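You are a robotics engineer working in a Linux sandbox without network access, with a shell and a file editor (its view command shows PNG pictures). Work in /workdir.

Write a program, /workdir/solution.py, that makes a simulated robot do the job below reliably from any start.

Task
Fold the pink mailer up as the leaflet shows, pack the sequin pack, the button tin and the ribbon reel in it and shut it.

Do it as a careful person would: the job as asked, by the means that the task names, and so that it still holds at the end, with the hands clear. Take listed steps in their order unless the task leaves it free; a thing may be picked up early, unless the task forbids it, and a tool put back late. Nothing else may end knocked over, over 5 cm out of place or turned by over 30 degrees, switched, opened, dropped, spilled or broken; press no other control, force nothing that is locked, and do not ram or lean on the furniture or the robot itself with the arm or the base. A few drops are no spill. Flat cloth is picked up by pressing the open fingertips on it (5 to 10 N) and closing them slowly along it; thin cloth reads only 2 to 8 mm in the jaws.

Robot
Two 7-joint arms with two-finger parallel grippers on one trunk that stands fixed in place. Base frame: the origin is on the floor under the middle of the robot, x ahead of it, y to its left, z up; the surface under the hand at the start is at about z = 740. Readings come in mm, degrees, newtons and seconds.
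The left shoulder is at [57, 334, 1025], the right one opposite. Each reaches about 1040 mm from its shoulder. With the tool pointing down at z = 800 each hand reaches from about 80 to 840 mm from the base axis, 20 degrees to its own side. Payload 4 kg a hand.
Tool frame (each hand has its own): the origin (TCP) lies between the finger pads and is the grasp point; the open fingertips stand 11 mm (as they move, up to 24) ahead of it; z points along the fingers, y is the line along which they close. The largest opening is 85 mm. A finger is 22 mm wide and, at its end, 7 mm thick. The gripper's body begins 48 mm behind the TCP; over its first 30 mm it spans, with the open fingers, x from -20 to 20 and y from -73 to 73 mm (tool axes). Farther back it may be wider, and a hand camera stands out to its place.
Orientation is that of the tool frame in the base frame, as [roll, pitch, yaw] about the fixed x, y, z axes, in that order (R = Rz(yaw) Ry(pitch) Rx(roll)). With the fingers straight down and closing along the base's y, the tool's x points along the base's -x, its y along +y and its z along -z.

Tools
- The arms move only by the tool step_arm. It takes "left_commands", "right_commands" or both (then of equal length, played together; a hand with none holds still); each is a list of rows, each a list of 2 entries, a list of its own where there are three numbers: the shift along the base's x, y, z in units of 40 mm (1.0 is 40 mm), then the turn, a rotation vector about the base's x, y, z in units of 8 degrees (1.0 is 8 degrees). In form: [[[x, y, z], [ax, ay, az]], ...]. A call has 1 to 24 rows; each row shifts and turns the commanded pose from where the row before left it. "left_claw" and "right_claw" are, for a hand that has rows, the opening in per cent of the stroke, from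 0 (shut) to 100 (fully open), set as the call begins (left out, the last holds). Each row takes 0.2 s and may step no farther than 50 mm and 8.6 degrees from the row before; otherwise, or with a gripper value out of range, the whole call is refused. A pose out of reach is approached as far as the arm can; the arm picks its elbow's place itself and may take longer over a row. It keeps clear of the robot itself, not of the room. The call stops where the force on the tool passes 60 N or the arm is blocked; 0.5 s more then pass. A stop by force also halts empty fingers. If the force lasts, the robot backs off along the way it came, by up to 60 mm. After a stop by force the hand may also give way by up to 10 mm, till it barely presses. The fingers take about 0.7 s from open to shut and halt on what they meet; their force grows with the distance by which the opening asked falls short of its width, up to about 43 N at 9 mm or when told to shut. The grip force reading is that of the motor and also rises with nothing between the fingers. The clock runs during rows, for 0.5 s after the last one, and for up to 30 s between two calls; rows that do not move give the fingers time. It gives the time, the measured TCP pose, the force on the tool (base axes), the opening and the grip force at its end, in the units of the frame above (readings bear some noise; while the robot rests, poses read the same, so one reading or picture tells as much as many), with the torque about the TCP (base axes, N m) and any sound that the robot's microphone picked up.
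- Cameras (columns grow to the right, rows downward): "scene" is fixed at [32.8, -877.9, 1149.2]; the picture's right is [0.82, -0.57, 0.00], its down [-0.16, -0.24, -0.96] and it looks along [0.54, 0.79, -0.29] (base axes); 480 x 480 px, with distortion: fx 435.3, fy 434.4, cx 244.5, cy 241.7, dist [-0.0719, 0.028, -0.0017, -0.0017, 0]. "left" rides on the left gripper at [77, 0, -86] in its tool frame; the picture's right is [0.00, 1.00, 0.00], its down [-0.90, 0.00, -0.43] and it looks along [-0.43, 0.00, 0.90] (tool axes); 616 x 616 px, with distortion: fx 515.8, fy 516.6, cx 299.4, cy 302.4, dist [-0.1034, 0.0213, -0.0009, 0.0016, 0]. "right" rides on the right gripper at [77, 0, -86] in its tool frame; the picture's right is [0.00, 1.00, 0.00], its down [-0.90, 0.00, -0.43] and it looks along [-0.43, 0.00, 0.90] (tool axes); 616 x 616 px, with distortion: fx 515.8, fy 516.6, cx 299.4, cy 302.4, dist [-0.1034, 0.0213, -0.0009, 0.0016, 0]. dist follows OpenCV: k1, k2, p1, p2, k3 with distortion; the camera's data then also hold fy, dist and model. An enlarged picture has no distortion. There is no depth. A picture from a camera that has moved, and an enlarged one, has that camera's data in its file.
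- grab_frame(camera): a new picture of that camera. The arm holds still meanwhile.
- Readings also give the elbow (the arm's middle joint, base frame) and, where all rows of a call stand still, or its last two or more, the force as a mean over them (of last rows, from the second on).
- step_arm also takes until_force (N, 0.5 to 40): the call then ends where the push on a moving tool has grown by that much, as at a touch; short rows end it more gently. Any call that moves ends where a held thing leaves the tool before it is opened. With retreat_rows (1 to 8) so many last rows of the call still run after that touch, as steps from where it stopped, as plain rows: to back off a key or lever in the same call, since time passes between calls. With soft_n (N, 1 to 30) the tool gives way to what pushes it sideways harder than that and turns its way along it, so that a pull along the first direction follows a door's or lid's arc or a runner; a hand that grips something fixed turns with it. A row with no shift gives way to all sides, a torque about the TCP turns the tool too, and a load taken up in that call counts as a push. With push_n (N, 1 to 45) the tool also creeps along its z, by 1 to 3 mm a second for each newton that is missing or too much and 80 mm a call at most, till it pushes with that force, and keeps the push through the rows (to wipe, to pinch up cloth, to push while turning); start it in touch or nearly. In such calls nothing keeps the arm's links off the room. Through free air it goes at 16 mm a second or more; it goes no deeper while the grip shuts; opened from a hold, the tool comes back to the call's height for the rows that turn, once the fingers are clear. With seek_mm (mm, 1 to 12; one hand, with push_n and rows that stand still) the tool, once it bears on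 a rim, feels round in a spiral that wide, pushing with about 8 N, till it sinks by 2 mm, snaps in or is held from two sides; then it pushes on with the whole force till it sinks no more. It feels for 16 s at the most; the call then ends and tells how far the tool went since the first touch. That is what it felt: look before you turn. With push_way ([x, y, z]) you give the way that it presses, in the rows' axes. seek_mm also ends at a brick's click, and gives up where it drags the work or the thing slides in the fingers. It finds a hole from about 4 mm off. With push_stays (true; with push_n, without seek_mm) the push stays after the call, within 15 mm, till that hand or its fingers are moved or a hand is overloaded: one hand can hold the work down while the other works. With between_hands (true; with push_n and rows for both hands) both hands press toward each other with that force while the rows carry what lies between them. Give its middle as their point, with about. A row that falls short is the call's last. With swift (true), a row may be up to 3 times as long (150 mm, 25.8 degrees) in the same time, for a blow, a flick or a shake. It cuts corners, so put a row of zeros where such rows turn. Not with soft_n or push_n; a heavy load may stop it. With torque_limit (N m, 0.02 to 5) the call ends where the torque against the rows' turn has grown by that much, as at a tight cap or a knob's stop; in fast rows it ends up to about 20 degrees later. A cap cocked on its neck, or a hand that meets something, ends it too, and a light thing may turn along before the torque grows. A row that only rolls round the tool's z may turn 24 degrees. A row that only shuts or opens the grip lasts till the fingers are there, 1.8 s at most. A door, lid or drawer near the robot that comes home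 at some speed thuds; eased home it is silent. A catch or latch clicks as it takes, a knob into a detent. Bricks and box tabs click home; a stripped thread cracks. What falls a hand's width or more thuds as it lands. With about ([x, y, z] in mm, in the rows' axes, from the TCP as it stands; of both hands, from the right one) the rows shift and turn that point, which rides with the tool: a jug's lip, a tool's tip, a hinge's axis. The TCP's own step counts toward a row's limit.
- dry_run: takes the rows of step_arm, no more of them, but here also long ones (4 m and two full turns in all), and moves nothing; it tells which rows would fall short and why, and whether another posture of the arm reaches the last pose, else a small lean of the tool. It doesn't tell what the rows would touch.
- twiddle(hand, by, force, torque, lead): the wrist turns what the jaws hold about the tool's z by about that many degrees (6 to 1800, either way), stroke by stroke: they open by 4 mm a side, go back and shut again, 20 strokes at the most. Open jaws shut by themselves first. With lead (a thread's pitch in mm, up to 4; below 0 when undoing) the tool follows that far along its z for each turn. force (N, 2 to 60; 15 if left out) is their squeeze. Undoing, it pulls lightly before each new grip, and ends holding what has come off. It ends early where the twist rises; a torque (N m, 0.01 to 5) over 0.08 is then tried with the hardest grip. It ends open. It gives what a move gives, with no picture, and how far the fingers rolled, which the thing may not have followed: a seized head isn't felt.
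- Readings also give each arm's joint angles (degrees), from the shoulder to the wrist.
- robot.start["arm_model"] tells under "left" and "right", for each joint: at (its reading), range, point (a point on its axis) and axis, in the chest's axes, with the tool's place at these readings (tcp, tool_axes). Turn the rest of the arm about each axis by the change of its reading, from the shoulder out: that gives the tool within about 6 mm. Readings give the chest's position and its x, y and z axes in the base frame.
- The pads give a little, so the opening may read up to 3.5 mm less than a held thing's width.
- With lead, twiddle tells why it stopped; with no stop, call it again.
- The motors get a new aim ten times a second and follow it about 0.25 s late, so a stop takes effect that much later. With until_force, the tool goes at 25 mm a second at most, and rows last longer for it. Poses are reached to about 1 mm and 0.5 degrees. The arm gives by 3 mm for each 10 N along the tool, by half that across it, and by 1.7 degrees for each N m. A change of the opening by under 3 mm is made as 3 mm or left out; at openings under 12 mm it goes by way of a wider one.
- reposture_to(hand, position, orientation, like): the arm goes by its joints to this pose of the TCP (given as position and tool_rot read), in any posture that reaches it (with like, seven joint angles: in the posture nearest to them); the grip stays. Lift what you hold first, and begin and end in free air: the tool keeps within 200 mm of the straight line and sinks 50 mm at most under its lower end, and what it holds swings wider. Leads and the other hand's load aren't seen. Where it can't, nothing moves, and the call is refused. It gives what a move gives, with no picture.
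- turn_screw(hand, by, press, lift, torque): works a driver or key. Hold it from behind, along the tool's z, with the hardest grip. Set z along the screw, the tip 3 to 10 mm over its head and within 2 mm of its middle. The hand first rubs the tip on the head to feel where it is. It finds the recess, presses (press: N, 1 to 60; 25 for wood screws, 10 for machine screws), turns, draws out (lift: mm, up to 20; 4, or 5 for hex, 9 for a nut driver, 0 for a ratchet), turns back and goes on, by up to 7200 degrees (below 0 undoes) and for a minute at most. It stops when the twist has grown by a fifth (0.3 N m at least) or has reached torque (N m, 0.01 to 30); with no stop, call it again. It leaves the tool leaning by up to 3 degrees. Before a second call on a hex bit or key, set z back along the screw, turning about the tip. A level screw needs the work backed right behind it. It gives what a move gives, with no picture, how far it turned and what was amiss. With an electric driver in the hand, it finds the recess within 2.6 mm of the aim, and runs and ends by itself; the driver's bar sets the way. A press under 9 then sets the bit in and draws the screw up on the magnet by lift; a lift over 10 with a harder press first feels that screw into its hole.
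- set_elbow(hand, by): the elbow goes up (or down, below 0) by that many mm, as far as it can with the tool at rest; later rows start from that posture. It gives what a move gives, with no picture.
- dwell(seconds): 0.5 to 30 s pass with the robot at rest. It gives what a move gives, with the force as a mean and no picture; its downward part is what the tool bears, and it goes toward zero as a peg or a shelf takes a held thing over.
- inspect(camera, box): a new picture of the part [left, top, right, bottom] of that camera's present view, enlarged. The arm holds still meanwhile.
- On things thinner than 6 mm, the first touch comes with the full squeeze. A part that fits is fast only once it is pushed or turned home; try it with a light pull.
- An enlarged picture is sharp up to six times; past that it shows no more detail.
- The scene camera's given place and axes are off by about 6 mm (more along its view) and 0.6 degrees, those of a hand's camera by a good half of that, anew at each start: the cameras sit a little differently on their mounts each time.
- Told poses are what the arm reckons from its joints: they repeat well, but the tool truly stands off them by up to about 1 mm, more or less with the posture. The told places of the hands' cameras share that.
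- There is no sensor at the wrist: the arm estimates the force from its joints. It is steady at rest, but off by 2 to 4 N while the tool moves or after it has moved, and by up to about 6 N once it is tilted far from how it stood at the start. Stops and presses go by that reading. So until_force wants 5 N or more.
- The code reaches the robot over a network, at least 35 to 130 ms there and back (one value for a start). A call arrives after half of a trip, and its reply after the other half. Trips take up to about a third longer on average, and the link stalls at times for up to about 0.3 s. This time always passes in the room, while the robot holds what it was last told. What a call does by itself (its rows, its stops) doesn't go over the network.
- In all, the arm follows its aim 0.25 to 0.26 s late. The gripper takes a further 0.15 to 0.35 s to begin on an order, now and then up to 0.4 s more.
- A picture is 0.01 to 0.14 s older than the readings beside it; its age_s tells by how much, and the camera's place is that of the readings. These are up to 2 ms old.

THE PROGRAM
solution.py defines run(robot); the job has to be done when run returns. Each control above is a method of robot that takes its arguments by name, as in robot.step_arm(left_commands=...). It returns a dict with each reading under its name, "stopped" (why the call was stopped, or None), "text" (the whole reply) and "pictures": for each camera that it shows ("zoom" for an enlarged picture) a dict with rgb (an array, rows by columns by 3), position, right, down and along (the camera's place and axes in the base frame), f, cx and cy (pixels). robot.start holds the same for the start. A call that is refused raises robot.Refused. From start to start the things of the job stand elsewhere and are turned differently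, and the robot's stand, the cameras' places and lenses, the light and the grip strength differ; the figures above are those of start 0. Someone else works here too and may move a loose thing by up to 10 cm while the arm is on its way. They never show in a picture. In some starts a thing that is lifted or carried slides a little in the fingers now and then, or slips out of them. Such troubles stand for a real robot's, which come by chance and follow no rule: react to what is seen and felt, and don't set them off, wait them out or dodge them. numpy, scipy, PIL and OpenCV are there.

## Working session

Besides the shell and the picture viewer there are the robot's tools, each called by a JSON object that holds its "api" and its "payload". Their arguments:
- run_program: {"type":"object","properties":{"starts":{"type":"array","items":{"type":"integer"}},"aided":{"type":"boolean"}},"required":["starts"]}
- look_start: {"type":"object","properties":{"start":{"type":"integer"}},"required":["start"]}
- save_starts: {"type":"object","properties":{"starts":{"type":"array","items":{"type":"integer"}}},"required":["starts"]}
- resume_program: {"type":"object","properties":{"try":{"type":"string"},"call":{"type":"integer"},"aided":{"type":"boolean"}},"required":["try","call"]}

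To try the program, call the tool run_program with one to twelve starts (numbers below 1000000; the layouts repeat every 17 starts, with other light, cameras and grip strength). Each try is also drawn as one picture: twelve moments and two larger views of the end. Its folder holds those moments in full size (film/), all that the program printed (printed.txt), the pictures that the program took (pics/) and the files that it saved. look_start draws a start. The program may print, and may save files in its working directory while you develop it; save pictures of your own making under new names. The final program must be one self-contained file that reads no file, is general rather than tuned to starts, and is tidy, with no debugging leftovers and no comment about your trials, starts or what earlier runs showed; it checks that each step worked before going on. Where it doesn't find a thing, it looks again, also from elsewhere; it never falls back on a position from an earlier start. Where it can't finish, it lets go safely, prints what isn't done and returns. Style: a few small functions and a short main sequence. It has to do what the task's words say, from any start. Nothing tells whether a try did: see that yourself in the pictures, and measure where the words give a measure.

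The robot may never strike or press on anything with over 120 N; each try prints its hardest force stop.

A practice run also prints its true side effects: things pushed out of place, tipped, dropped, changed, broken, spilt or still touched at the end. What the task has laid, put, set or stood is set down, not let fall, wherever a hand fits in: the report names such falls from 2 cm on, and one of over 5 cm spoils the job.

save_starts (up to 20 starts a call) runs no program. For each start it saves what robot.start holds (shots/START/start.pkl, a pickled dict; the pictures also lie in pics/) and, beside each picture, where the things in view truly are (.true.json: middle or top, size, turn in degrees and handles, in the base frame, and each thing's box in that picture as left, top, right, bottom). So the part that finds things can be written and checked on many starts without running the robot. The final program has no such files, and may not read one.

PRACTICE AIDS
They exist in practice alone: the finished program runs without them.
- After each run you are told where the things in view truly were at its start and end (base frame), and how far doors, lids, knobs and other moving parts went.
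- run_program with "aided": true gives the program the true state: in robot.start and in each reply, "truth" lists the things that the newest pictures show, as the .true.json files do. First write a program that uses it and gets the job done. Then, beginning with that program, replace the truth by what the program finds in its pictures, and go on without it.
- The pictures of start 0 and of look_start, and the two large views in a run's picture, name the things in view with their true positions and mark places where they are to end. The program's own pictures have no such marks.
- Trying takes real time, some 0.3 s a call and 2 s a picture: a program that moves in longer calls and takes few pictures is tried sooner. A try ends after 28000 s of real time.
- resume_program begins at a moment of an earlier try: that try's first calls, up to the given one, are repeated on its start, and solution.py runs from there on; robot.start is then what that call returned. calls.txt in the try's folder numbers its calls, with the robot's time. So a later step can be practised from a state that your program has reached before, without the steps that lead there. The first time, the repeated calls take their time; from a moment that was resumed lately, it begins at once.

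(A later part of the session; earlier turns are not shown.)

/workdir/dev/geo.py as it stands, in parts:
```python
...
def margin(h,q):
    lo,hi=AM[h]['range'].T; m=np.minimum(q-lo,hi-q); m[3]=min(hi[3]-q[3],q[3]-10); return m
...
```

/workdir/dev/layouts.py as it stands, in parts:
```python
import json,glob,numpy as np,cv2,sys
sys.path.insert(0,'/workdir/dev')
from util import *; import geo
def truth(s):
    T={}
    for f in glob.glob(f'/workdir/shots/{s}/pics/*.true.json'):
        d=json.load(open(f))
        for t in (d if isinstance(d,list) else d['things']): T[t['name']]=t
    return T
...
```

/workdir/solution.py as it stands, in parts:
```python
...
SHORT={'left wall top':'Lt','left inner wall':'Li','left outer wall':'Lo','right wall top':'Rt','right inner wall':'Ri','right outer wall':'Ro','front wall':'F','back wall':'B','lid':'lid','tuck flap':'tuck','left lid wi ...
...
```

```bash
mkdir -p /workdir/src && cd /workdir && cat > src/00_geometry.py <<'E'
"""Fold the pink mailer, pack the three things in it and shut it.

Lengths are in mm, angles in degrees, poses are 4 x 4 matrices. The mailer's own frame lies on the
table under the middle of its floor, with x to the right and y toward the lid. A side is -1 (left)
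or +1 (right) and also names the hand on that side.
"""
import cv2
import numpy as np
from scipy import ndimage
from scipy.optimize import least_squares
from scipy.spatial.transform import Rotation

LEFT, RIGHT = -1, 1
NAME = {LEFT: "left", RIGHT: "right"}
TABLE_Z = 740.0
CARD = 3.0


class Failed(Exception):
    """A step did not work, and trying it again has not helped."""


# ---------------------------------------------------------------- geometry

def unit(v):
    return np.asarray(v, float) / np.linalg.norm(v)


def shift(x=0.0, y=0.0, z=0.0):
    pose = np.eye(4)
    pose[:3, 3] = x, y, z
    return pose


def turn(x=0.0, y=0.0, z=0.0):
    pose = np.eye(4)
    pose[:3, :3] = Rotation.from_rotvec([x, y, z], degrees=True).as_matrix()
    return pose


def apply(pose, points):
    return np.asarray(points, float) @ pose[:3, :3].T + pose[:3, 3]


def aim(tips, back, camera):
    """Pose of a hand from its fingertips, the way to its wrist and the way to its camera."""
    z = -unit(back)
    x = unit(camera - z * (z @ camera))
    pose = shift(*tips)
    pose[:3, :3] = np.column_stack([x, np.cross(z, x), z])
    return pose


def leaning(side, angle, y=0.0):
    """The way to the wrist of a hand that leans to its own side."""
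    return side * np.sin(np.radians(angle)), y, np.cos(np.radians(angle))


def tip_reach(width):
    """How far the fingertips stand ahead of the TCP at this opening."""
    return np.sqrt(57.5 ** 2 - (width / 2 - 5.7) ** 2) - 33


# ---------------------------------------------------------------- the mailer

def make_panels():
    """name: (parent, point on the hinge, hinge axis, outline), all as the blank lies flat."""
    def mirrored(half):
        return half + [(-x, y) for x, y in half[::-1]]

    ear = [(95, 61.5), (145, 61.5), (149.5, 66), (149.5, 105), (125, 118.5), (95, 120)]
    wing = [(87, 125), (96, 126.5), (105, 131), (114, 138), (123, 147), (133, 160), (141, 173), (141, 211), (87, 231)]
    panels = {
        "floor": (None, (0, 0), (1, 0), mirrored([(98.2, -59), (98.2, 59)])),
        "front": ("floor", (0, -59), (-1, 0), mirrored([(95, -121), (95, -59)])),
        "back": ("floor", (0, 59), (1, 0), mirrored([(95, 59), (95, 122)])),
        "lid": ("back", (0, 122), (1, 0), mirrored([(87, 122), (87, 236.3)])),
        "tuck": ("lid", (0, 236.3), (1, 0), mirrored([(82, 236.3), (82, 275), (77, 287), (64, 293.5)])),
    }
    for side, name in NAME.items():
        for part, parent, hinge, outline in (
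                ("outer", "floor", 98.2, [(98.2, -60.3), (161.4, -60.3), (161.4, 60.3), (98.2, 60.3)]),
                ("top", f"{name} outer", 161.4, [(161.4, -56.5), (168.2, -56.5), (168.2, 56.5), (161.4, 56.5)]),
                ("inner", f"{name} top", 168.2, [(168.2, -56.5), (228.5, -53), (228.5, 53), (168.2, 56.5)]),
                ("front ear", "front", 95, [(x, -y) for x, y in ear[::-1]]),
                ("back ear", "back", 95, ear),
                ("wing", "lid", 87, wing)):
            panels[f"{name} {part}"] = parent, (side * hinge, 0), (0, -side), [(side * x, y) for x, y in outline[::side]]
    return panels


PANELS = make_panels()


class Mailer:
    """Where the mailer lies, and how far each of its creases is folded."""

    def __init__(self, x, y, yaw):
        self.place = np.array([x, y, yaw], float)
        self.angles = dict.fromkeys(PANELS, 0.0)

    @property
    def pose(self):
        return shift(*self.place[:2], TABLE_Z) @ turn(z=self.place[2])

    def panel(self, name, changed=None):
        """Takes a panel from the flat blank to the base frame, with some angles changed if given."""
        parent, (x, y), axis, _ = PANELS[name]
        if parent is None:
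            return self.pose
        angle = (changed or {}).get(name, self.angles[name])
        fold = shift(x, y, CARD / 2) @ turn(*np.multiply(axis, angle)) @ shift(-x, -y, -CARD / 2)
        return self.panel(parent, changed) @ fold

    def aim(self, tips, back, camera):
        return self.pose @ aim(tips, back, camera)


E
cat > src/10_arms.py <<'E'
# ---------------------------------------------------------------- the arms

class Arms:
    """Moves the hands. A hand's pose has the tool's axes and lies between the two fingertips."""

    def __init__(self, robot):
        self.robot = robot
        self.reading = robot.start
        self.goal = {side: self.tcp(side) for side in NAME}
        self.width = {side: self.opening(side) for side in NAME}

    def read(self, side, what):
        return self.reading[f"{NAME[side]}_{what}"]

    def opening(self, side):
        return float(np.clip(self.read(side, "gripper_width"), 0, 85))

    def tcp(self, side):
        pose = shift(*self.read(side, "position"))
        pose[:3, :3] = Rotation.from_euler("xyz", self.read(side, "tool_rot"), degrees=True).as_matrix()
        return pose

    def tips(self, side):
        return self.tcp(side) @ shift(z=tip_reach(self.opening(side)))

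    def move(self, side, *path, width=None, **options):
        return self.move_both({side: path}, {} if width is None else {side: width}, **options)

    def move_both(self, paths, widths=None, step=45.0, least=1, **options):
        """Leads the hands through their poses, `step` mm a row at most. True if nothing stopped them."""
        self.width.update(widths or {})
        rows = {side: [] for side in paths}
        for k in range(max(map(len, paths.values()))):
            legs = {}
            for side, path in paths.items():
                old, new = self.goal[side], path[min(k, len(path) - 1)] @ shift(z=-tip_reach(self.width[side]))
                legs[side] = (new[:3, 3] - old[:3, 3], Rotation.from_matrix(new[:3, :3] @ old[:3, :3].T).as_rotvec(degrees=True))
                self.goal[side] = new
            count = int(np.ceil(max(max(np.linalg.norm(way) / step, np.linalg.norm(angle) / 8.4, least)
                                    for way, angle in legs.values())))
            for side, (way, angle) in legs.items():
                rows[side] += [[list(way / count / 40), list(angle / count / 8)]] * count
        options.update({f"{NAME[side]}_claw": width / 0.85 for side, width in (widths or {}).items()})
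        for first in range(0, max(map(len, rows.values())), 24):
            commands = {f"{NAME[side]}_commands": rows[side][first:first + 24] for side in rows}
            self.reading = self.robot.step_arm(**commands, **options)
            if self.reading["stopped"] or "out of reach" in self.reading["text"]:
                self.goal.update({side: self.tcp(side) for side in (NAME if self.reading["stopped"] else paths)})
                return False
        return True

    def here(self, side):
        """The pose that the hand was last sent to."""
        return self.goal[side] @ shift(z=tip_reach(self.width[side]))

    def grip(self, side, width):
        self.move(side, self.here(side), width=width, least=4)
        return self.opening(side)

    def wait(self, seconds):
        self.reading = self.robot.dwell(seconds=seconds)


E
cat > src/30_fold.py <<'E'
# ---------------------------------------------------------------- folding

FRONT, UP = np.array([0, -1.0, 0]), np.array([0, 0, 1.0])
FINGERTIP = np.array([(sx * x, sy * y, z) for x, y, z in ((11, 3.3, 0), (11, 7, -2), (7, 13, -8))
                      for sx in (-1, 1) for sy in (-1, 1)])


def resting(box, side):
    return box.aim((side * 270, -40, 190), leaning(side, 30), UP)


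def rest(arms, box, side, clear=120):
    """Draws the hand back along its fingers, then takes it to its own side."""
    arms.move(side, arms.here(side) @ shift(z=-clear), resting(box, side))


def pin(arms, box, side, x, y, back, camera=FRONT):
    """Presses the card on the table with the shut fingertips."""
    def at(z):
        return box.aim((x, y, z), back, camera)
    arms.move(side, at(20) @ shift(z=-130), at(20), width=0)
    arms.move(side, at(-8), step=8)


def unpin(arms, box, side):
    arms.move(side, shift(z=30) @ arms.here(side), step=15)
    rest(arms, box, side)


def against(box, name, changed, spot, back, camera):
    """The pose in which the fingertips touch the outside of a panel."""
    panel = box.panel(name, changed)
    pose = box.aim((0, 0, 0), back, camera)
    outward = -panel[:3, 2]
    pose[:3, 3] = apply(panel, (*spot, 0)) + outward * np.max(FINGERTIP @ pose[:3, :3].T @ -outward)
    return pose


def pry(arms, side, edge, span, camera):
    """Gets the fingertips under a flap that lies flat.

    `edge` lies on the table at the flap's edge, with x away from the card. One finger bears on the edge
    there and lifts it by friction; the other, `span` along y, then goes in below the lifted edge.
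    """
    way, gap = np.sign(span), abs(span) - 3.3
    hand = aim((11, span / 2, 0), UP, np.array([camera, 0, 0]))
    dip = np.degrees(np.arcsin(9 / abs(span)))

    def at(inward, up, yaw, roll, lean):
        return edge @ shift(-inward, 0, up) @ turn(z=way * yaw) @ turn(y=lean) @ turn(x=-way * roll) @ hand
    arms.move(side, at(-14, 110, -4, -2, 0), at(-14, 20, -4, -2, 0), width=gap)
    arms.move(side, at(-6, -0.5, -4, -2, 0), step=10)
    arms.move(side, at(8, -0.5, -4, -2, 0), step=5)
    arms.move(side, at(9, 11, -4, -2, 0), step=8)
    arms.move(side, at(9, 11, -4, dip, 0))
    arms.move(side, at(9 - abs(span) * 0.07, 11, 4, dip, 0), least=2)
    arms.move(side, at(9 - abs(span) * 0.07, 17, 4, dip, 30))
    arms.move(side, at(14, 23, 4, dip, 30), at(23, 28, 0, 0, 30), step=5)


def raise_front(arms, box):
    pin(arms, box, LEFT, 20, 35, (-0.45, 0.2, 1), np.array([-1.0, 0, 0]))
    look(arms, box, RIGHT)
    pry(arms, RIGHT, box.pose @ shift(22, -121) @ turn(z=-90), 50, 1)
    arc = [against(box, "front", {"front": angle}, (47, -100), (0, -np.interp(angle, (60, 120), (0.55, 0.3)), 1), FRONT)
           for angle in (45, 60, 75, 90, 105, 120, 133, 146)]
    arms.move(RIGHT, *arc, step=12)
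    arms.wait(7)
    arms.move(RIGHT, *arc[:1:-1], step=15)
    box.angles["front"] = 85
    rest(arms, box, RIGHT)
    unpin(arms, box, LEFT)


def raise_back(arms, box):
    pin(arms, box, RIGHT, 15, 180, leaning(RIGHT, 20, -0.2))
    look(arms, box, LEFT)
    pry(arms, LEFT, box.pose @ shift(-141, 179.5) @ turn(z=180), -25, -1)
    arms.move(LEFT, *[against(box, "left wing", {"left wing": angle}, (-124, 192), leaning(LEFT, 30), UP)
                      for angle in (45, 65, 85, 100)], step=12)
    arms.wait(1)

    def holding(back, wing, depth=0):
        panel = box.panel("left wing", {"back": back, "lid": 0, "left wing": wing})
        return panel @ aim((-111 + depth, 190, CARD / 2), (-1, 0, 0), -FRONT)
    arms.move(LEFT, arms.here(LEFT) @ shift(z=-70), holding(0, 62, -60), width=50)
    arms.move(LEFT, holding(0, 62), step=20)
    arms.grip(LEFT, 0)
    arms.move(RIGHT, shift(z=30) @ arms.here(RIGHT), shift(z=130) @ arms.here(RIGHT))
    pin(arms, box, RIGHT, 148, 10, leaning(RIGHT, 40))
    arc = [holding(back, np.interp(back, (0, 90, 145), (62, 0, -12))) for back in (*range(10, 141, 10), 145)]
    arms.move(LEFT, *arc, step=25)
    arms.wait(7)
    arms.move(LEFT, *arc[:7:-1], holding(85, 0), step=25)
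    arms.grip(LEFT, 30)
    box.angles["back"] = 85
    rest(arms, box, LEFT, 70)
    unpin(arms, box, RIGHT)


def fold_ears(arms, box, side):
    pin(arms, box, -side, -side * 25, 0, leaning(-side, 25))
    look(arms, box, side)
    for end, wall in ((-1, "front"), (1, "back")):
        ear = f"{NAME[side]} {wall} ear"
        arc = [against(box, ear, {ear: angle}, (side * 133, end * 97),
                       leaning(side, np.interp(angle, (30, 120), (52, 35)), -end * np.interp(angle, (30, 120), (0, 0.25))), UP)
               for angle in (-15, 5, 25, 45, 65, 85, 105, 125, 143)]
        arms.move(side, arc[0] @ shift(z=-70), width=0)
        arms.move(side, *arc, step=15)
        arms.wait(5)
        arms.move(side, *arc[:3:-1], step=15)
        arms.move(side, arms.here(side) @ shift(z=-70))
        box.angles[ear] = 84
    rest(arms, box, side, 0)


def roll_side(arms, box, side):
    name = NAME[side]
    look(arms, box, side)
    pry(arms, side, box.pose @ shift(side * 231.5, -30) @ turn(z=90 - side * 90), side * 60, -1)
    arms.move(side, *[box.aim((side * x, 0, z), leaning(side, 40), UP) for x, z in ((200, 26), (165, 34))],
              *[against(box, f"{name} outer", {f"{name} outer": angle}, (side * 145, 0), leaning(side, 40), UP)
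                for angle in (50, 70, 90)], step=12)
    arms.wait(4)
    arms.move(side, shift(*box.pose[:3, 0] * side * 100) @ arms.here(side))

    def astride(x, z, lean, width):
        return box.aim((side * x, -5, z), leaning(side, lean), FRONT) @ shift(y=side * width / 2)
    arms.move(side, astride(215, 45, 65, 60), width=60)
    arms.move(side, astride(180, 40, 65, 60), astride(101, 40, 65, 60), astride(101, 40, 30, 60), step=15)
    for lean, z, width in ((12, 38, 45), (0, 32, 30), (0, 25, 18)):
        arms.move(side, astride(101, z, lean, width), width=width, least=3)
    arms.move(side, astride(100, 22, 0, 10), width=0, least=5)
    arms.grip(side, 40)
    rest(arms, box, side)


E
cat > dev/hooks.py <<'E'
# ================= dev hooks
LOG=open('log.txt','w')
def log(*a):
    print(*a,file=LOG); LOG.flush()
def fmt(v,d=0): return ",".join(f"{x:.{d}f}" for x in v)
np.set_printoptions(suppress=True,precision=1,linewidth=200)
TRUE={'front wall':'front','back wall':'back','lid':'lid','tuck flap':'tuck'}
for _n in ('left','right'):
    TRUE.update({f'{_n} wall top':f'{_n} top',f'{_n} inner wall':f'{_n} inner',f'{_n} outer wall':f'{_n} outer',f'{_n} lid wing':f'{_n} wing',f'{_n} front ear':f'{_n} front ear',f'{_n} back ear':f'{_n} back ear'})
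def short(n): return {'front':'F','back':'B','lid':'lid','tuck':'tuck'}.get(n) or n[0].upper()+''.join(w[0] for w in n.split()[1:])
class Spy:
    """wraps the robot: logs calls with the truth"""
    def __init__(s,robot):
        s.robot=robot; s.start=robot.start; s.truth={}; s.fresh={}; s.box=None; s.n=0; s.quiet=False; s.last={}; s.note(robot.start); s.scene=robot.start.get('pictures',{}).get('scene'); s.films=set(); s.film=None
    def note(s,r):
        s.fresh={t['name']:t for t in r.get('truth',[])}; s.truth.update(s.fresh)
    def angles(s):
        return {v:s.truth['pink mailer '+k]['now'] for k,v in TRUE.items() if 'pink mailer '+k in s.truth}
    def place(s):
        m=s.truth['pink mailer']; x,y,yaw=*m['centre'][:2],m['yaw']
        P=[];Q=[]
        for k,p in (('left outer wall',(-98.2,0)),('right outer wall',(98.2,0)),('front wall',(0,-59)),('back wall',(0,59))):
            t=s.fresh.get('pink mailer '+k)
            if t: P.append(p); Q.append(t['pivot'][:2])
        P.append((0,0));Q.append((x,y))
        def res(v): return np.r_[(apply(shift(v[0],v[1])@turn(z=v[2]),np.c_[P,np.zeros(len(P))])[:,:2]-Q).ravel(),(v[2]-yaw)]
        return least_squares(res,[x,y,yaw]).x
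    def state(s):
        out=[]
        m=s.fresh.get('pink mailer')
        if m:
            v=(*m['centre'],m['yaw'],m['tilt'])
            if v!=s.last.get('M'): out.append('M'+fmt(v)); s.last['M']=v
        for k,v in TRUE.items():
            t=s.fresh.get('pink mailer '+k)
            if t and abs(t['now']-s.last.get(v,0))>=1: out.append(f"{short(v)}={t['now']:.0f}"); s.last[v]=t['now']
        return ' '.join(out)
    def __getattr__(s,name):
        f=getattr(s.robot,name)
        def call(**kw):
            import sys
            r=f(**kw); s.n+=1; s.note(r)
            fr=sys._getframe(1)
            while fr.f_code.co_name in ('move','move_both','wait','grip','<listcomp>'): fr=fr.f_back
            tag=f"{s.n} {fr.f_code.co_name}"
            if 'left_position' in r and name not in('grab_frame','inspect'):
                inv=np.linalg.inv(s.box.pose) if s.box else np.eye(4); hs=[]
                for h in ('left','right'):
                    F=np.array(r[h+'_force'])
                    if h+'_commands' in kw or kw.get('hand')==h or np.linalg.norm(F)>8:
                        R=Rotation.from_euler('xyz',r[h+'_tool_rot'],degrees=True).as_matrix(); w=r[h+'_gripper_width']
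                        hs.append(f"{h[0]}({fmt(apply(inv,r[h+'_position']+R[:,2]*tip_reach(min(max(w,0),85))))}) F{fmt(inv[:3,:3]@F)}"+(f" w{w:.1f}" if h+'_claw' in kw else ''))
                ex=[l[:160] for l in r['text'].split('\n') if not l.startswith(('left_','right_','time','chest','left joints','right joints','stops so far'))]
                st=s.state()
                if not s.quiet or ex or st: log(tag,f"t{r['time']:.0f}",*hs,st,*ex)
                if s.film and s.film(fr.f_code.co_name,s.n): s.zoom()
            return r
        return call
    def zoom(s,P=(0,0,60),half=190):
        p=s.scene or SCENE
        P=apply(s.box.pose,P); q=P-p['position']; z=q@p['along']; c=np.array([p['f']*(q@p['right'])/z+p['cx'],p['f']*(q@p['down'])/z+p['cy']])
        h=max(half*p['f']/z,40); c=np.clip(c,h,480-h)
        s.note(s.robot.inspect(camera='scene',box=[int(c[0]-h),int(c[1]-h),int(c[0]+h),int(c[1]+h)])); s.n+=1
        st=s.state()
        if st: log(s.n,'zoom',st)
def true_look(arms,box,side=None,*a,**k):
    spy=arms.robot
    if not spy.truth: return
    spy.zoom()
    box.place[:]=spy.place(); box.angles.update(spy.angles())
def begin(robot,state=None):
    import pickle,os
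    global SCENE
    spy=Spy(robot)
    s=int(os.getcwd().split('start')[-1]) if 'start' in os.getcwd() else 15
    if spy.scene is None:
        SCENE=pickle.load(open(f'/workdir/shots/{s%17}/start.pkl','rb'))['pictures']['scene']
    arms=Arms(spy)
    box=Mailer(*(spy.place() if 'pink mailer' in spy.truth else getattr(robot,'place',(530,0,-90)))); spy.box=box
    return spy,arms,box
E
cat > dev/fake.py <<'E'
"""kinematic stand-in for the robot: reach, joint margins, hand-hand gap"""
import sys,os,pickle,numpy as np
sys.path.insert(0,'/workdir/dev'); import geo
from scipy.spatial.transform import Rotation as Rot
class Refused(Exception): pass
class Fake:
    Refused=Refused
    def __init__(s,start,place):
        d=pickle.load(open(f'/workdir/shots/{start}/start.pkl','rb')); s.place=place
        s.q={h:np.array(d[h+'_joint angles'],float) for h in ('left','right')}; s.w={h:85. for h in s.q}; s.t=0
        s.cmd={h:geo.fk(h,s.q[h])[:2] for h in s.q}; s.start=s.reply(); s.start['pictures']=d['pictures']; s.verbose=False; s.bad=[]; s.trace=[]
    def reply(s,text=''):
        r={'stopped':None,'text':text,'time':s.t}
        for h in s.q:
            p,R=geo.fk(h,s.q[h])[:2]
            r.update({h+'_position':p,h+'_tool_rot':Rot.from_matrix(R).as_euler('xyz',degrees=True),h+'_force':np.zeros(3),h+'_gripper_width':s.w[h],h+'_joint angles':s.q[h].copy()})
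        return r
    def step_arm(s,**kw):
        H=[h for h in s.q if h+'_commands' in kw]; notes={}
        for h in H:
            if h+'_claw' in kw: assert 0<=kw[h+'_claw']<=100.001; s.w[h]=kw[h+'_claw']*.85
        N=len(kw[H[0]+'_commands']); assert 1<=N<=24
        for i in range(N):
            for h in H:
                d,a=map(np.array,kw[h+'_commands'][i]); assert np.linalg.norm(d)*40<=50 and np.linalg.norm(a)*8<=8.6
                p,R=s.cmd[h]; s.cmd[h]=p+40*d,Rot.from_rotvec(a*8,degrees=True).as_matrix()@R
                q,e,ea=geo.ik(h,s.q[h],*s.cmd[h]); dq=np.abs(q-s.q[h]).max(); s.q[h]=q
                if e>1 or ea>1: notes[h+' SHORT']=max(notes.get(h+' SHORT',0),round(e+ea))
                m=geo.margin(h,q)
                if m.min()<8: k=f'{h} j{m.argmin()+1}'; notes[k]=min(notes.get(k,99),round(m.min()))
                if dq>25: notes[h+' fast']=max(notes.get(h+' fast',0),round(dq))
                P=geo.fk(h,q)[2]
                if P[3:,2].min()<740+62: notes[h+' low']=round(P[3:,2].min()-740)
            if i%2==0 or i==N-1:
                a,b=[(*s.cmd[h],s.w[h]) for h in s.q]
                if np.linalg.norm(a[0]-b[0])<330:
                    g=geo.gap(a,b)
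                    if g<22: notes['gap']=min(notes.get('gap',99),round(g))
            s.trace.append({h:(*s.cmd[h],s.w[h]) for h in s.q}|{'moving':H})
        s.t+=0.2*N+0.6
        t=' '.join(f'{k}={v}' for k,v in notes.items())
        if s.verbose: t+=' q '+' '.join(str(np.round(s.q[h]).astype(int)) for h in H)
        return s.reply(t or 'time')
    def dwell(s,seconds): s.t+=seconds; return s.reply('time')
E
cat > dev/build.sh <<'E'
#!/bin/bash
# build.sh test-file : sources + hooks + test
cd /workdir; cat src/[0-8]*.py dev/hooks.py "$1" > solution.py
E
chmod +x dev/build.sh
cat > dev/offline.py <<'E'
import sys,os; sys.path.insert(0,'/workdir/dev'); os.makedirs('/tmp/off',exist_ok=True); os.chdir('/tmp/off')
import fake
for place in eval(sys.argv[1]):
    g={}; exec(compile(open('/workdir/solution.py').read(),'solution','exec'),g)
    r=fake.Fake(15,place); r.verbose=len(sys.argv)>2
    init=g['Spy'].__init__
    def quiet(s,robot): init(s,robot); s.quiet=True; s.zoom=lambda *a,**k:None
    g['Spy'].__init__=quiet
    g['run'](r); print('==',place,'time',round(r.t))
    for l in open('log.txt'): print(l.replace(' F0,0,0','').rstrip())
E
cat > dev/t1.py <<'E'
look=true_look
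def run(robot):
    spy,arms,box=begin(robot)
    arms.move_both({s:[resting(box,s)] for s in NAME})
    raise_front(arms,box)
    raise_back(arms,box)
    fold_ears(arms,box,LEFT); unpin(arms,box,RIGHT)
    fold_ears(arms,box,RIGHT); roll_side(arms,box,RIGHT); unpin(arms,box,LEFT)
    pin(arms,box,RIGHT,25,0,leaning(RIGHT,25)); roll_side(arms,box,LEFT); unpin(arms,box,RIGHT)
E
dev/build.sh dev/t1.py; time python3 dev/offline.py "[(530,-3,-94),(430,100,-90),(535,100,-90)]"
```

```text
== (530, -3, -94) time 255
2 pin t8 l(-142,-29,-72) w0.0  left j7=0 left SHORT=242 left fast=30
3 pin t10 l(-170,-27,-121)  left SHORT=276 left j7=0 left low=27
10 pry t20 r(47,-121,8)  right fast=43
12 raise_front t25 r(47,-28,28)  gap=20
14 raise_front t33 r(47,-81,38)  gap=20
16 unpin t38 l(-172,-28,-108)  left SHORT=287 left j7=0 left low=40
17 rest t44 l(-270,-40,190)  left SHORT=282 left j7=0 left j6=5
20 pry t51 l(-167,191,20) w21.7  left j6=8
24 pry t55 l(-153,154,3)  left j4=-5 left fast=60 left SHORT=49
25 pry t56 l(-151,152,3)  left SHORT=52 left j4=-5
26 pry t58 l(-140,154,6)  left SHORT=50 left j4=-5
27 pry t59 l(-128,192,22)  left SHORT=48 left j4=-5 left fast=28
30 raise_back t65 l(-126,190,76) w50.0  left j6=4 left j3=0
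31 raise_back t66 l(-98,190,23)  left j3=1
32 raise_back t68 l(-98,190,23) w0.0  left j3=1
34 pin t72 r(148,10,20) w0.0  right j7=4
35 pin t73 r(148,10,-8)  right j7=7
36 raise_back t79 l(-111,-4,116)  left j3=1 left low=42 left j2=0
37 raise_back t80 l(-110,-45,81)  left j2=0 left low=42
39 raise_back t90 l(-111,70,132)  left j2=0 left low=58
42 unpin t95 r(148,10,22)  right j7=7
43 rest t99 r(270,-40,190)  right j7=5
83 roll_side t192 r(202,-5,72) w60.0  right j7=3
84 roll_side t196 r(75,-5,55)  right j7=4
== (430, 100, -90) time 255
2 pin t8 l(22,7,22) w0.0  left j7=1 left SHORT=44
3 pin t10 l(-97,3,-80)  left SHORT=171 left j7=1
10 pry t20 r(47,-121,8)  right fast=34
12 raise_front t25 r(47,-28,28)  gap=20
14 raise_front t33 r(47,-81,38)  gap=20
16 unpin t38 l(9,13,15)  left SHORT=38 left j7=1
17 rest t44 l(-270,-40,190)  left SHORT=47 left j7=1 left j6=4
25 pry t56 l(-144,192,7)  left j6=7
34 pin t72 r(148,10,20) w0.0  right j7=2
35 pin t73 r(148,10,-8)  right j7=4
36 raise_back t79 l(-111,-4,116)  left j2=0 left low=46
37 raise_back t80 l(-110,-45,81)  left j2=0 left low=45
39 raise_back t91 l(-111,70,132)  left j2=0 left low=60
42 unpin t96 r(148,10,22)  right j7=5
43 rest t99 r(270,-40,190)  right j7=3
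== (535, 100, -90) time 255
2 pin t8 l(-109,-31,-59) w0.0  left j7=1 left SHORT=205
3 pin t10 l(-120,-16,-88)  left SHORT=257 left j7=1 left low=47
10 pry t20 r(47,-121,8)  right fast=34
12 raise_front t25 r(47,-28,28)  gap=20
14 raise_front t33 r(47,-81,38)  gap=20
16 unpin t38 l(-166,-26,-92)  left SHORT=273 left j7=1 left low=59
17 rest t44 l(-270,-40,190)  left SHORT=279 left j7=1
24 pry t55 l(-147,161,4)  left SHORT=38 left j6=1 left fast=77
25 pry t56 l(-147,162,3)  left SHORT=39 left j6=1
26 pry t58 l(-141,148,14)  left SHORT=52 left j6=1
27 pry t59 l(-128,192,22)  left SHORT=51 left j6=1
28 raise_back t61 l(-90,192,40)  left j6=4
30 raise_back t65 l(-126,190,76) w50.0  left j6=0
31 raise_back t67 l(-98,190,23)  left j6=1
32 raise_back t68 l(-98,190,23) w0.0  left j6=4
34 pin t72 r(148,10,20) w0.0  right j7=6
35 pin t73 r(148,10,-8)  right j7=7
36 raise_back t79 l(-111,-4,116)  left j6=4 left j3=1 left low=43 left j2=0
37 raise_back t80 l(-110,-45,81)  left j2=0 left low=43
39 raise_back t91 l(-111,70,132)  left j2=0 left low=61
42 unpin t96 r(148,10,22)  right j7=8
43 rest t99 r(270,-40,190)  right j7=6
83 roll_side t193 r(202,-5,72) w60.0  right j7=2
84 roll_side t196 r(75,-5,55)  right j7=3
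real	0m4.906s
user	0m4.888s
sys	0m0.100s
```

```bash
cd /workdir && python3 - <<'E'
import re
p='src/30_fold.py'; s=open(p).read()
s=s.replace('''def resting(box, side):
    return box.aim((side * 270, -40, 190), leaning(side, 30), UP)


def rest(arms, box, side, clear=120):
    """Draws the hand back along its fingers, then takes it to its own side."""
    arms.move(side, arms.here(side) @ shift(z=-clear), resting(box, side))
''','''def resting(side):
    return shift(450, 70, TABLE_Z) @ turn(z=-90) @ aim((side * 290, 0, 190), leaning(side, 30), UP)


def rest(arms, side, clear=120):
    """Draws the hand back along its fingers, takes it to its own side and puts the elbow back in place."""
    arms.move(side, arms.here(side) @ shift(z=-clear), resting(side))
    arms.settle(side, REST_JOINTS[side])
''')
s=re.sub(r'rest\(arms, box, ',r'rest(arms, ',s)
s=s.replace('pin(arms, box, LEFT, 20, 35, (-0.45, 0.2, 1), np.array([-1.0, 0, 0]))','pin(arms, box, LEFT, 15, 38, leaning(LEFT, 25, 0.1), -FRONT)')
s=s.replace('shift(-141, 179.5) @ turn(z=180), -25, -1)','shift(-141, 204.5) @ turn(z=180), 25, -1)').replace('RIGHT, 15, 180, leaning','RIGHT, 15, 204, leaning')
s=s.replace('shift(side * 231.5, -30) @ turn(z=90 - side * 90), side * 60, -1)','shift(side * 231.5, 30) @ turn(z=90 - side * 90), -side * 60, -1)')
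s=s.replace('FRONT, UP =','REST_JOINTS = {}\nFRONT, UP =')
open(p,'w').write(s)
p='src/10_arms.py'; s=open(p).read()
s=s.replace('''    def wait(self''','''    def settle(self, side, joints):
        """Keeps the hand where it is, but brings the arm's joints back near these angles."""
        if np.abs(np.subtract(self.read(side, "joint angles"), joints)).max() > 12:
            goal = self.goal[side]
            self.reading = self.robot.reposture_to(
                hand=NAME[side], position=list(goal[:3, 3]), like=list(joints),
                orientation=list(Rotation.from_matrix(goal[:3, :3]).as_euler("xyz", degrees=True)))

    def wait(self''')
open(p,'w').write(s)
p='dev/fake.py'; s=open(p).read()
s=s.replace("    def dwell","""    def reposture_to(s,hand,position,orientation,like):
        s.cmd[hand]=np.array(position),Rot.from_euler('xyz',orientation,degrees=True).as_matrix()
        s.q[hand]=geo.ik(hand,like,*s.cmd[hand],it=40)[0]; s.t+=2; return s.reply('time')
    def dwell""")
s=s.replace("                if m.min()<8:","                s.worst[h]=min(s.worst.get(h,99),m.min()-e-ea)\n                if m.min()<8:").replace("s.bad=[];","s.bad=[]; s.worst={}; s.gaps=True;").replace("if i%2==0 or i==N-1:","if s.gaps and (i%2==0 or i==N-1):")
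open(p,'w').write(s)
s=open('dev/hooks.py').read().replace("'wait','grip',","'wait','grip','settle',"); open('dev/hooks.py','w').write(s)
E
cat > dev/t1.py <<'E'
look=true_look
def stages(arms,box):
    return dict(front=lambda:raise_front(arms,box),back=lambda:raise_back(arms,box),
      earsL=lambda:(fold_ears(arms,box,LEFT),unpin(arms,box,RIGHT)),
      earsR=lambda:fold_ears(arms,box,RIGHT),sideR=lambda:(roll_side(arms,box,RIGHT),unpin(arms,box,LEFT)),
      sideL=lambda:(pin(arms,box,RIGHT,25,0,leaning(RIGHT,25)),roll_side(arms,box,LEFT),unpin(arms,box,RIGHT)))
def run(robot):
    spy,arms,box=begin(robot)
    for s in NAME: rest(arms,s,0)
    for k,f in stages(arms,box).items(): f()
E
cat > dev/swivel.py <<'E'
import sys,os; sys.path.insert(0,'/workdir/dev'); os.makedirs('/tmp/off',exist_ok=True); os.chdir('/tmp/off')
import fake,geo,numpy as np
g={}; exec(compile(open('/workdir/solution.py').read(),'solution','exec'),g)
def family(side):
    h=g['NAME'][side]; T=g['resting'](side)@g['shift'](z=-24.2); r=fake.Fake(15,(0,0,0)); spy,arms,box=g['begin'](r); arms.move(side,g['resting'](side),width=0); q0=r.q[h]; out=[]
    for sg in (1,-1):
        q=q0.copy(); prev=None
        for k in range(40):
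            p0,R0,P,A=geo.fk(h,q); J=np.vstack([np.cross(A,p0-P).T/300,A.T]); n=np.linalg.svd(J)[2][-1]
            n*= sg*np.sign(n[2]) if prev is None else np.sign(n@prev); prev=n
            q,e,ea=geo.ik(h,q+n*6,T[:3,3],T[:3,:3])
            if geo.margin(h,q).min()<5 or abs(q[2])>130: break
            if k%4==(0 if sg>0 else 2): out.append(q.copy())
    return sorted(out,key=lambda q:q[2])
F={s:family(s) for s in (-1,1)}
for k in range(max(map(len,F.values()))):
    g['REST_JOINTS'].update({s:F[s][min(k,len(F[s])-1)] for s in F}); res={}
    for place in [(430,100,-90),(535,100,-90)]:
        r=fake.Fake(15,place); r.gaps=False; spy,arms,box=g['begin'](r); spy.quiet=True; spy.zoom=lambda *a,**k:None
        for s in F: g['rest'](arms,s,0)
        for n,f in g['stages'](arms,box).items():
            r.worst={}; f()
            for h,v in r.worst.items(): res[h,n]=min(res.get((h,n),99),v)
    for s in F: print(g['NAME'][s][0],np.round(g['REST_JOINTS'][s]).astype(int).tolist(),' '.join(f'{n}={v:.0f}' for (h,n),v in res.items() if h==g['NAME'][s]))
E
dev/build.sh dev/t1.py; time python3 dev/swivel.py | sort -s -k1,1
```

```text
l [-62, 86, -120, 99, 58, 97, 42] front=20 back=0 earsL=5 earsR=18 sideR=19 sideL=0
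l [-67, 76, -107, 99, 49, 86, 51] front=31 back=0 earsL=15 earsR=26 sideR=26 sideL=8
l [-69, 65, -95, 99, 39, 76, 62] front=41 back=0 earsL=15 earsR=26 sideR=26 sideL=8
l [-70, 55, -84, 99, 27, 69, 74] front=41 back=0 earsL=15 earsR=26 sideR=26 sideL=11
l [-68, 46, -71, 99, 14, 65, 87] front=40 back=0 earsL=15 earsR=26 sideR=26 sideL=7
l [-63, 38, -57, 99, 2, 64, 99] front=40 back=0 earsL=15 earsR=26 sideR=26 sideL=2
l [-55, 32, -42, 99, -9, 65, 110] front=40 back=5 earsL=15 earsR=16 sideR=18 sideL=3
l [-45, 28, -25, 100, -18, 67, 119] front=40 back=10 earsL=15 earsR=2 sideR=4 sideL=0
l [-33, 26, -8, 100, -25, 69, 127] front=39 back=8 earsL=8 earsR=0 sideR=2 sideL=1
l [-20, 26, 10, 101, -32, 73, 134] front=39 back=1 earsL=0 earsR=0 sideR=1 sideL=0
l [-8, 27, 28, 101, -38, 77, 141] front=34 back=1 earsL=0 earsR=1 sideR=2 sideL=1
l [4, 31, 46, 102, -44, 83, 147] front=27 back=0 earsL=1 earsR=0 sideR=2 sideL=1
l [13, 37, 63, 102, -50, 91, 155] front=19 back=0 earsL=0 earsR=0 sideR=3 sideL=0
l [18, 46, 78, 102, -56, 102, 163] front=8 back=0 earsL=0 earsR=0 sideR=2 sideL=2
l [18, 46, 78, 102, -56, 102, 163] front=8 back=0 earsL=0 earsR=0 sideR=2 sideL=2
l [18, 46, 78, 102, -56, 102, 163] front=8 back=0 earsL=0 earsR=0 sideR=2 sideL=2
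r [-46, 84, -120, 107, 62, 88, 22] front=12 back=9 earsL=26 earsR=9 sideR=4 sideL=26
r [-52, 74, -108, 107, 54, 76, 30] front=16 back=19 earsL=33 earsR=9 sideR=10 sideL=35
r [-55, 63, -97, 107, 43, 65, 41] front=16 back=25 earsL=36 earsR=8 sideR=13 sideL=36
r [-56, 53, -87, 107, 31, 57, 53] front=16 back=25 earsL=36 earsR=8 sideR=13 sideL=36
r [-54, 44, -76, 107, 17, 53, 67] front=16 back=25 earsL=36 earsR=8 sideR=12 sideL=36
r [-51, 37, -65, 107, 4, 51, 80] front=15 back=25 earsL=36 earsR=8 sideR=13 sideL=36
r [-44, 30, -51, 107, -9, 52, 93] front=15 back=20 earsL=36 earsR=8 sideR=13 sideL=36
r [-35, 25, -36, 107, -19, 54, 103] front=14 back=9 earsL=36 earsR=8 sideR=13 sideL=34
r [-23, 22, -19, 108, -27, 57, 111] front=14 back=2 earsL=23 earsR=0 sideR=5 sideL=23
r [-10, 21, -2, 108, -34, 60, 118] front=14 back=1 earsL=12 earsR=1 sideR=4 sideL=12
r [4, 21, 16, 109, -40, 64, 124] front=14 back=0 earsL=0 earsR=0 sideR=1 sideL=0
r [17, 23, 34, 109, -45, 69, 129] front=14 back=0 earsL=0 earsR=0 sideR=1 sideL=0
r [28, 27, 52, 110, -50, 75, 135] front=0 back=0 earsL=-0 earsR=0 sideR=0 sideL=-0
r [37, 34, 68, 110, -56, 85, 142] front=1 back=0 earsL=0 earsR=1 sideR=2 sideL=0
r [42, 44, 83, 110, -62, 97, 149] front=0 back=1 earsL=0 earsR=1 sideR=-181 sideL=0
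r [43, 55, 96, 110, -67, 111, 155] front=-0 back=-133 earsL=0 earsR=1 sideR=-177 sideL=0
real	0m22.284s
user	0m22.416s
sys	0m0.068s
```

```bash
cd /workdir && sed -i 's/^REST_JOINTS = {}/REST_JOINTS = (-55, 34, -52, 102, -3, 58, 98)/; s/REST_JOINTS\[side\]/REST_JOINTS/' src/30_fold.py && dev/build.sh dev/t1.py && python3 dev/offline.py "[(535,100,-90)]" v | cut -c1-150 | awk 'NR<45 || NR>92'
```

```text
== (535, 100, -90) time 263
1 rest t3 l(-260,-85,190)   q [-47  30 -30 101 -16  64 117]
3 rest t8 r(320,-85,190)   q [-45  33 -54 108  -5  49  89]
4 pin t12 l(15,38,20) w0.0   q [  0  54 -19  82 -14  47   0]
5 pin t13 l(15,38,-8)   q [  0  57 -19  82 -14  44   1]
6 pry t16 r(46,-148,21) w46.7   q [ 26  54 -42  91  43  55  92]
7 pry t18 r(46,-140,0)   q [ 27  56 -41  90  44  53  92]
8 pry t19 r(46,-126,0)   q [ 26  57 -41  88  44  54  94]
9 pry t20 r(46,-125,12)   q [ 25  56 -42  87  43  56  95]
10 pry t21 r(46,-125,6)   q [ 17  53 -43  99  47  37  94]
11 pry t22 r(47,-125,7)   q [ 15  55 -46  98  48  40 102]
12 pry t23 r(47,-121,8)  right fast=35 q [ 49  44 -12 122 117  28  17]
13 pry t25 r(47,-108,23)   q [ 59  44  -5 109  71  31  55]
14 raise_front t28 r(47,-28,28)   q [ 34  49 -23  90  47  42  97]
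16 raise_front t37 r(47,-81,38)   q [ 50  43 -11 104  60  34  72]
17 rest t41 r(320,-85,190)   q [-28  24 -26 108 -24  55 108]
19 unpin t44 l(15,38,22)   q [  0  54 -19  82 -14  47  -1]
20 rest t47 l(-260,-85,190)   q [-60  35 -51  99  -3  64 104]
21 pin t50 r(15,204,20) w0.0   q [ 14  75 -47  42  39  54 138]
22 pin t52 r(15,204,-8)   q [ 14  77 -47  42  40  52 137]
23 pry t54 l(-167,193,20) w21.7   q [ -2  69 -26  42  25  75  79]
24 pry t55 l(-159,193,-0)   q [ -2  70 -26  42  25  73  78]
25 pry t57 l(-145,193,-0)   q [  0  70 -26  42  25  74  77]
26 pry t58 l(-144,193,11)   q [  0  70 -26  41  25  75  77]
27 pry t59 l(-144,194,7)   q [ -2  54 -18  82  35  27  59]
28 pry t60 l(-144,192,7)   q [  2  54 -13  82  34  28  50]
29 pry t61 l(-140,192,8)   q [-30  65 -45  86  25  20  72]
30 pry t63 l(-128,192,22)   q [-21  76 -52  48  21  68  84]
31 raise_back t65 l(-90,192,40)   q [-18  74 -52  48  21  67  81]
33 raise_back t69 l(-126,190,76) w50.0   q [-16  67 -35  47   4  70  -1]
34 raise_back t70 l(-98,190,23)   q [-14  70 -34  50   4  64  -1]
35 raise_back t72 l(-98,190,23) w0.0   q [-14  70 -34  50   4  64  -1]
36 raise_back t73 r(15,204,122)   q [ 15  69 -49  35  37  65 139]
37 pin t76 r(148,10,20) w0.0   q [-25  71 -60  96  32  29 148]
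38 pin t77 r(148,10,-8)   q [-24  73 -58  96  33  27 149]
39 raise_back t82 l(-111,-4,116)   q [-55 113 -95  79  27  74 119]
40 raise_back t84 l(-110,-45,81)   q [-59 116 -96  87  38  73 137]
42 raise_back t94 l(-111,70,132)   q [-50 108 -90  68  14  71  92]
43 raise_back t96 l(-111,70,132) w30.0   q [-50 108 -90  68  14  71  92]
44 rest t98 l(-260,-85,190)   q [-70  59 -87  99  31  71  70]
46 unpin t101 r(148,10,22)   q [-25  71 -60  96  32  29 148]
47 rest t105 r(320,-85,190)   q [-46  32 -55 107  -6  51  90]
48 pin t108 r(25,-0,20) w0.0   q [  3  63 -50  84  37  36 125]
49 pin t109 r(25,-0,-8)   q [  4  65 -48  85  38  34 125]
104 pry t229 l(-236,1,7)   q [-16  43 -22 110  35  25  64]
105 pry t230 l(-236,-0,7)   q [-13  42 -18 110  33  24  57]
106 pry t232 l(-232,-0,8)   q [-52  60 -49 106  22  28  85]
107 pry t234 l(-218,-0,23)   q [-47  62 -51  94  20  46  88]
108 roll_side t237 l(-108,-0,48)   q [-43  65 -57  98  15  40  85]
110 roll_side t242 l(-208,-0,48)   q [-52  67 -58  92  16  51  93]
111 roll_side t245 l(-202,-5,72) w60.0  left j7=0 q [-64  99 -87  83  34  70 175]
112 roll_side t248 l(-75,-5,55)  left j7=1 q [-39  69 -72 100  47  47 139]
113 roll_side t249 l(-79,-5,43) w45.0   q [-25  59 -62  98  51  53 127]
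114 roll_side t251 l(-86,-5,32) w30.0   q [-14  57 -56  95  53  59 120]
115 roll_side t252 l(-92,-5,25) w18.0   q [-15  57 -56  95  54  58 120]
116 roll_side t253 l(-95,-5,22) w0.0   q [-15  57 -55  96  54  58 121]
117 roll_side t255 l(-95,-5,22) w40.0   q [-15  57 -55  96  55  58 120]
118 rest t258 l(-260,-85,190)   q [-65  41 -62  99   6  64  95]
119 unpin t259 r(25,-0,22)   q [  3  62 -50  84  36  36 125]
120 rest t263 r(320,-85,190)   q [-46  32 -55 107  -6  51  90]
```

```bash
cd /workdir && cat > dev/t2.py <<'E'
look=true_look
def run(robot):
    spy,arms,box=begin(robot)
    spy.film=lambda f,n: f=='raise_back'
    for s in NAME: rest(arms,s,0)
    raise_front(arms,box); log('STAGE front',spy.n)
    raise_back(arms,box); log('STAGE back',spy.n); spy.zoom()
E
dev/build.sh dev/t2.py
```

```text
(no output)
```

{"api": "run_program", "payload": {"starts": [15], "aided": true}}

```text
start 15: the program ran to its end; ended at 117 s after 61 calls; force stops 0; side effects: none; picture: runs/013_start15/film.png
truly, at the start (base frame, mm): pink mailer middle [530.0, -3.0, 741.0], turned -94.0 degrees; sequin pack middle [460.0, 423.0, 748.0], turned 19.0 degrees; pink mailer inside top [534.0, -4.0, 743.0], turned -94.0 degrees; button tin middle [371.0, -319.0, 748.0], turned 6.0 degrees; ribbon reel middle [487.0, -328.0, 748.0], turned 5.0 degrees; pink mailer left inner wall middle [544.0, 195.0, 741.0], turned to 0.0 degrees (shut 90.0, open 0.0); pink mailer left wall top middle [542.0, 161.0, 741.0], turned to 0.0 degrees (shut 90.0, open 0.0); pink mailer left outer wall middle [539.0, 126.0, 741.0], turned to -0.0 degrees (shut 90.0, open 0.0); pink mailer left front ear middle [450.0, 124.0, 741.0], turned to -0.0 degrees (shut 90.0,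 open 0.0); pink mailer left back ear middle [627.0, 111.0, 741.0], turned to 0.0 degrees (shut 90.0, open 0.0); pink mailer right inner wall middle [516.0, -202.0, 741.0], turned to 0.0 degrees (shut 90.0, open 0.0); pink mailer front wall middle [440.0, 3.0, 741.0], turned to 0.0 degrees (shut 90.0, open 0.0); pink mailer right wall top middle [518.0, -168.0, 741.0], turned to 0.0 degrees (shut 90.0, open 0.0); pink mailer right outer wall middle [521.0, -133.0, 741.0], turned to -0.0 degrees (shut 90.0, open 0.0); pink mailer left lid wing middle [717.0, 94.0, 741.0], turned to 0.0 degrees (shut 90.0, open 0.0); pink mailer right front ear middle [432.0, -118.0, 741.0], turned to -0.0 degrees (shut 90.0, open 0.0)
truly, at the end (base frame, mm): pink mailer middle [548.0, -5.0, 742.0], turned -88.0 degrees; sequin pack middle [460.0, 423.0, 748.0], turned 19.0 degrees; pink mailer inside top [552.0, -5.0, 743.0], turned -88.0 degrees; button tin middle [371.0, -319.0, 748.0], turned 6.0 degrees; ribbon reel middle [487.0, -328.0, 748.0], turned 5.0 degrees; pink mailer right front ear middle [484.0, -129.0, 770.0], turned to 0.0 degrees (shut 90.0, open 0.0); pink mailer right inner wall middle [556.0, -204.0, 742.0], turned to 0.0 degrees (shut 90.0, open 0.0); pink mailer right lid wing middle [632.0, -112.0, 861.0], turned to 0.2 degrees (shut 90.0, open 0.0); pink mailer right wall top middle [555.0, -170.0, 742.0], turned to 1.2 degrees (shut 90.0, open 0.0); pink mailer right outer wall middle [553.0, -135.0, 741.0], turned to -0.0 degrees (shut 90.0, open 0.0); pink mailer right back ear middle [618.0, -123.0, 771.0], turned to -1.0 degrees (shut 90.0, open 0.0); pink mailer left inner wall middle [539.0, 194.0, 742.0], turned to 0.1 degrees (shut 90.0, open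 0.0); pink mailer front wall middle [478.0, -8.0, 771.0], turned to 70.5 degrees (shut 90.0, open 0.0); pink mailer tuck flap middle [641.0, -1.0, 944.0], turned to 0.3 degrees (shut 90.0, open 0.0); pink mailer lid middle [627.0, -2.0, 860.0], turned to 1.2 degrees (shut 90.0, open 0.0); pink mailer left wall top middle [541.0, 160.0, 742.0], turned to 0.1 degrees (shut 90.0, open 0.0)
truly, parts that move: pink mailer left inner wall turns from 90 (shut) to 0 (open) degrees: 0 at the start, 0 to 0.1 on the way, 0.1 at the end; pink mailer left wall top turns from 90 (shut) to 0 (open) degrees: 0 at the start, 0 to 0.1 on the way, 0.1 at the end; pink mailer left outer wall turns from 90 (shut) to 0 (open) degrees: -0 at the start, -0 to 0.6 on the way, -0 at the end; pink mailer left front ear turns from 90 (shut) to 0 (open) degrees: -0 at the start, -0 to -0 on the way, 0 at the end; pink mailer left back ear turns from 90 (shut) to 0 (open) degrees: 0 at the start, -7.2 to 0.4 on the way, -1 at the end; pink mailer right inner wall turns from 90 (shut) to 0 (open) degrees: 0 at the start, 0 to 0 on the way, 0 at the end; pink mailer front wall turns from 90 (shut) to 0 (open) degrees: 0 at the start, 0 to 121.7 on the way, 70.5 at the end; pink mailer right wall top turns from 90 (shut) to 0 (open) degrees: 0 at the start, -0.1 to 1.3 on the way, 1.2 at the end
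```

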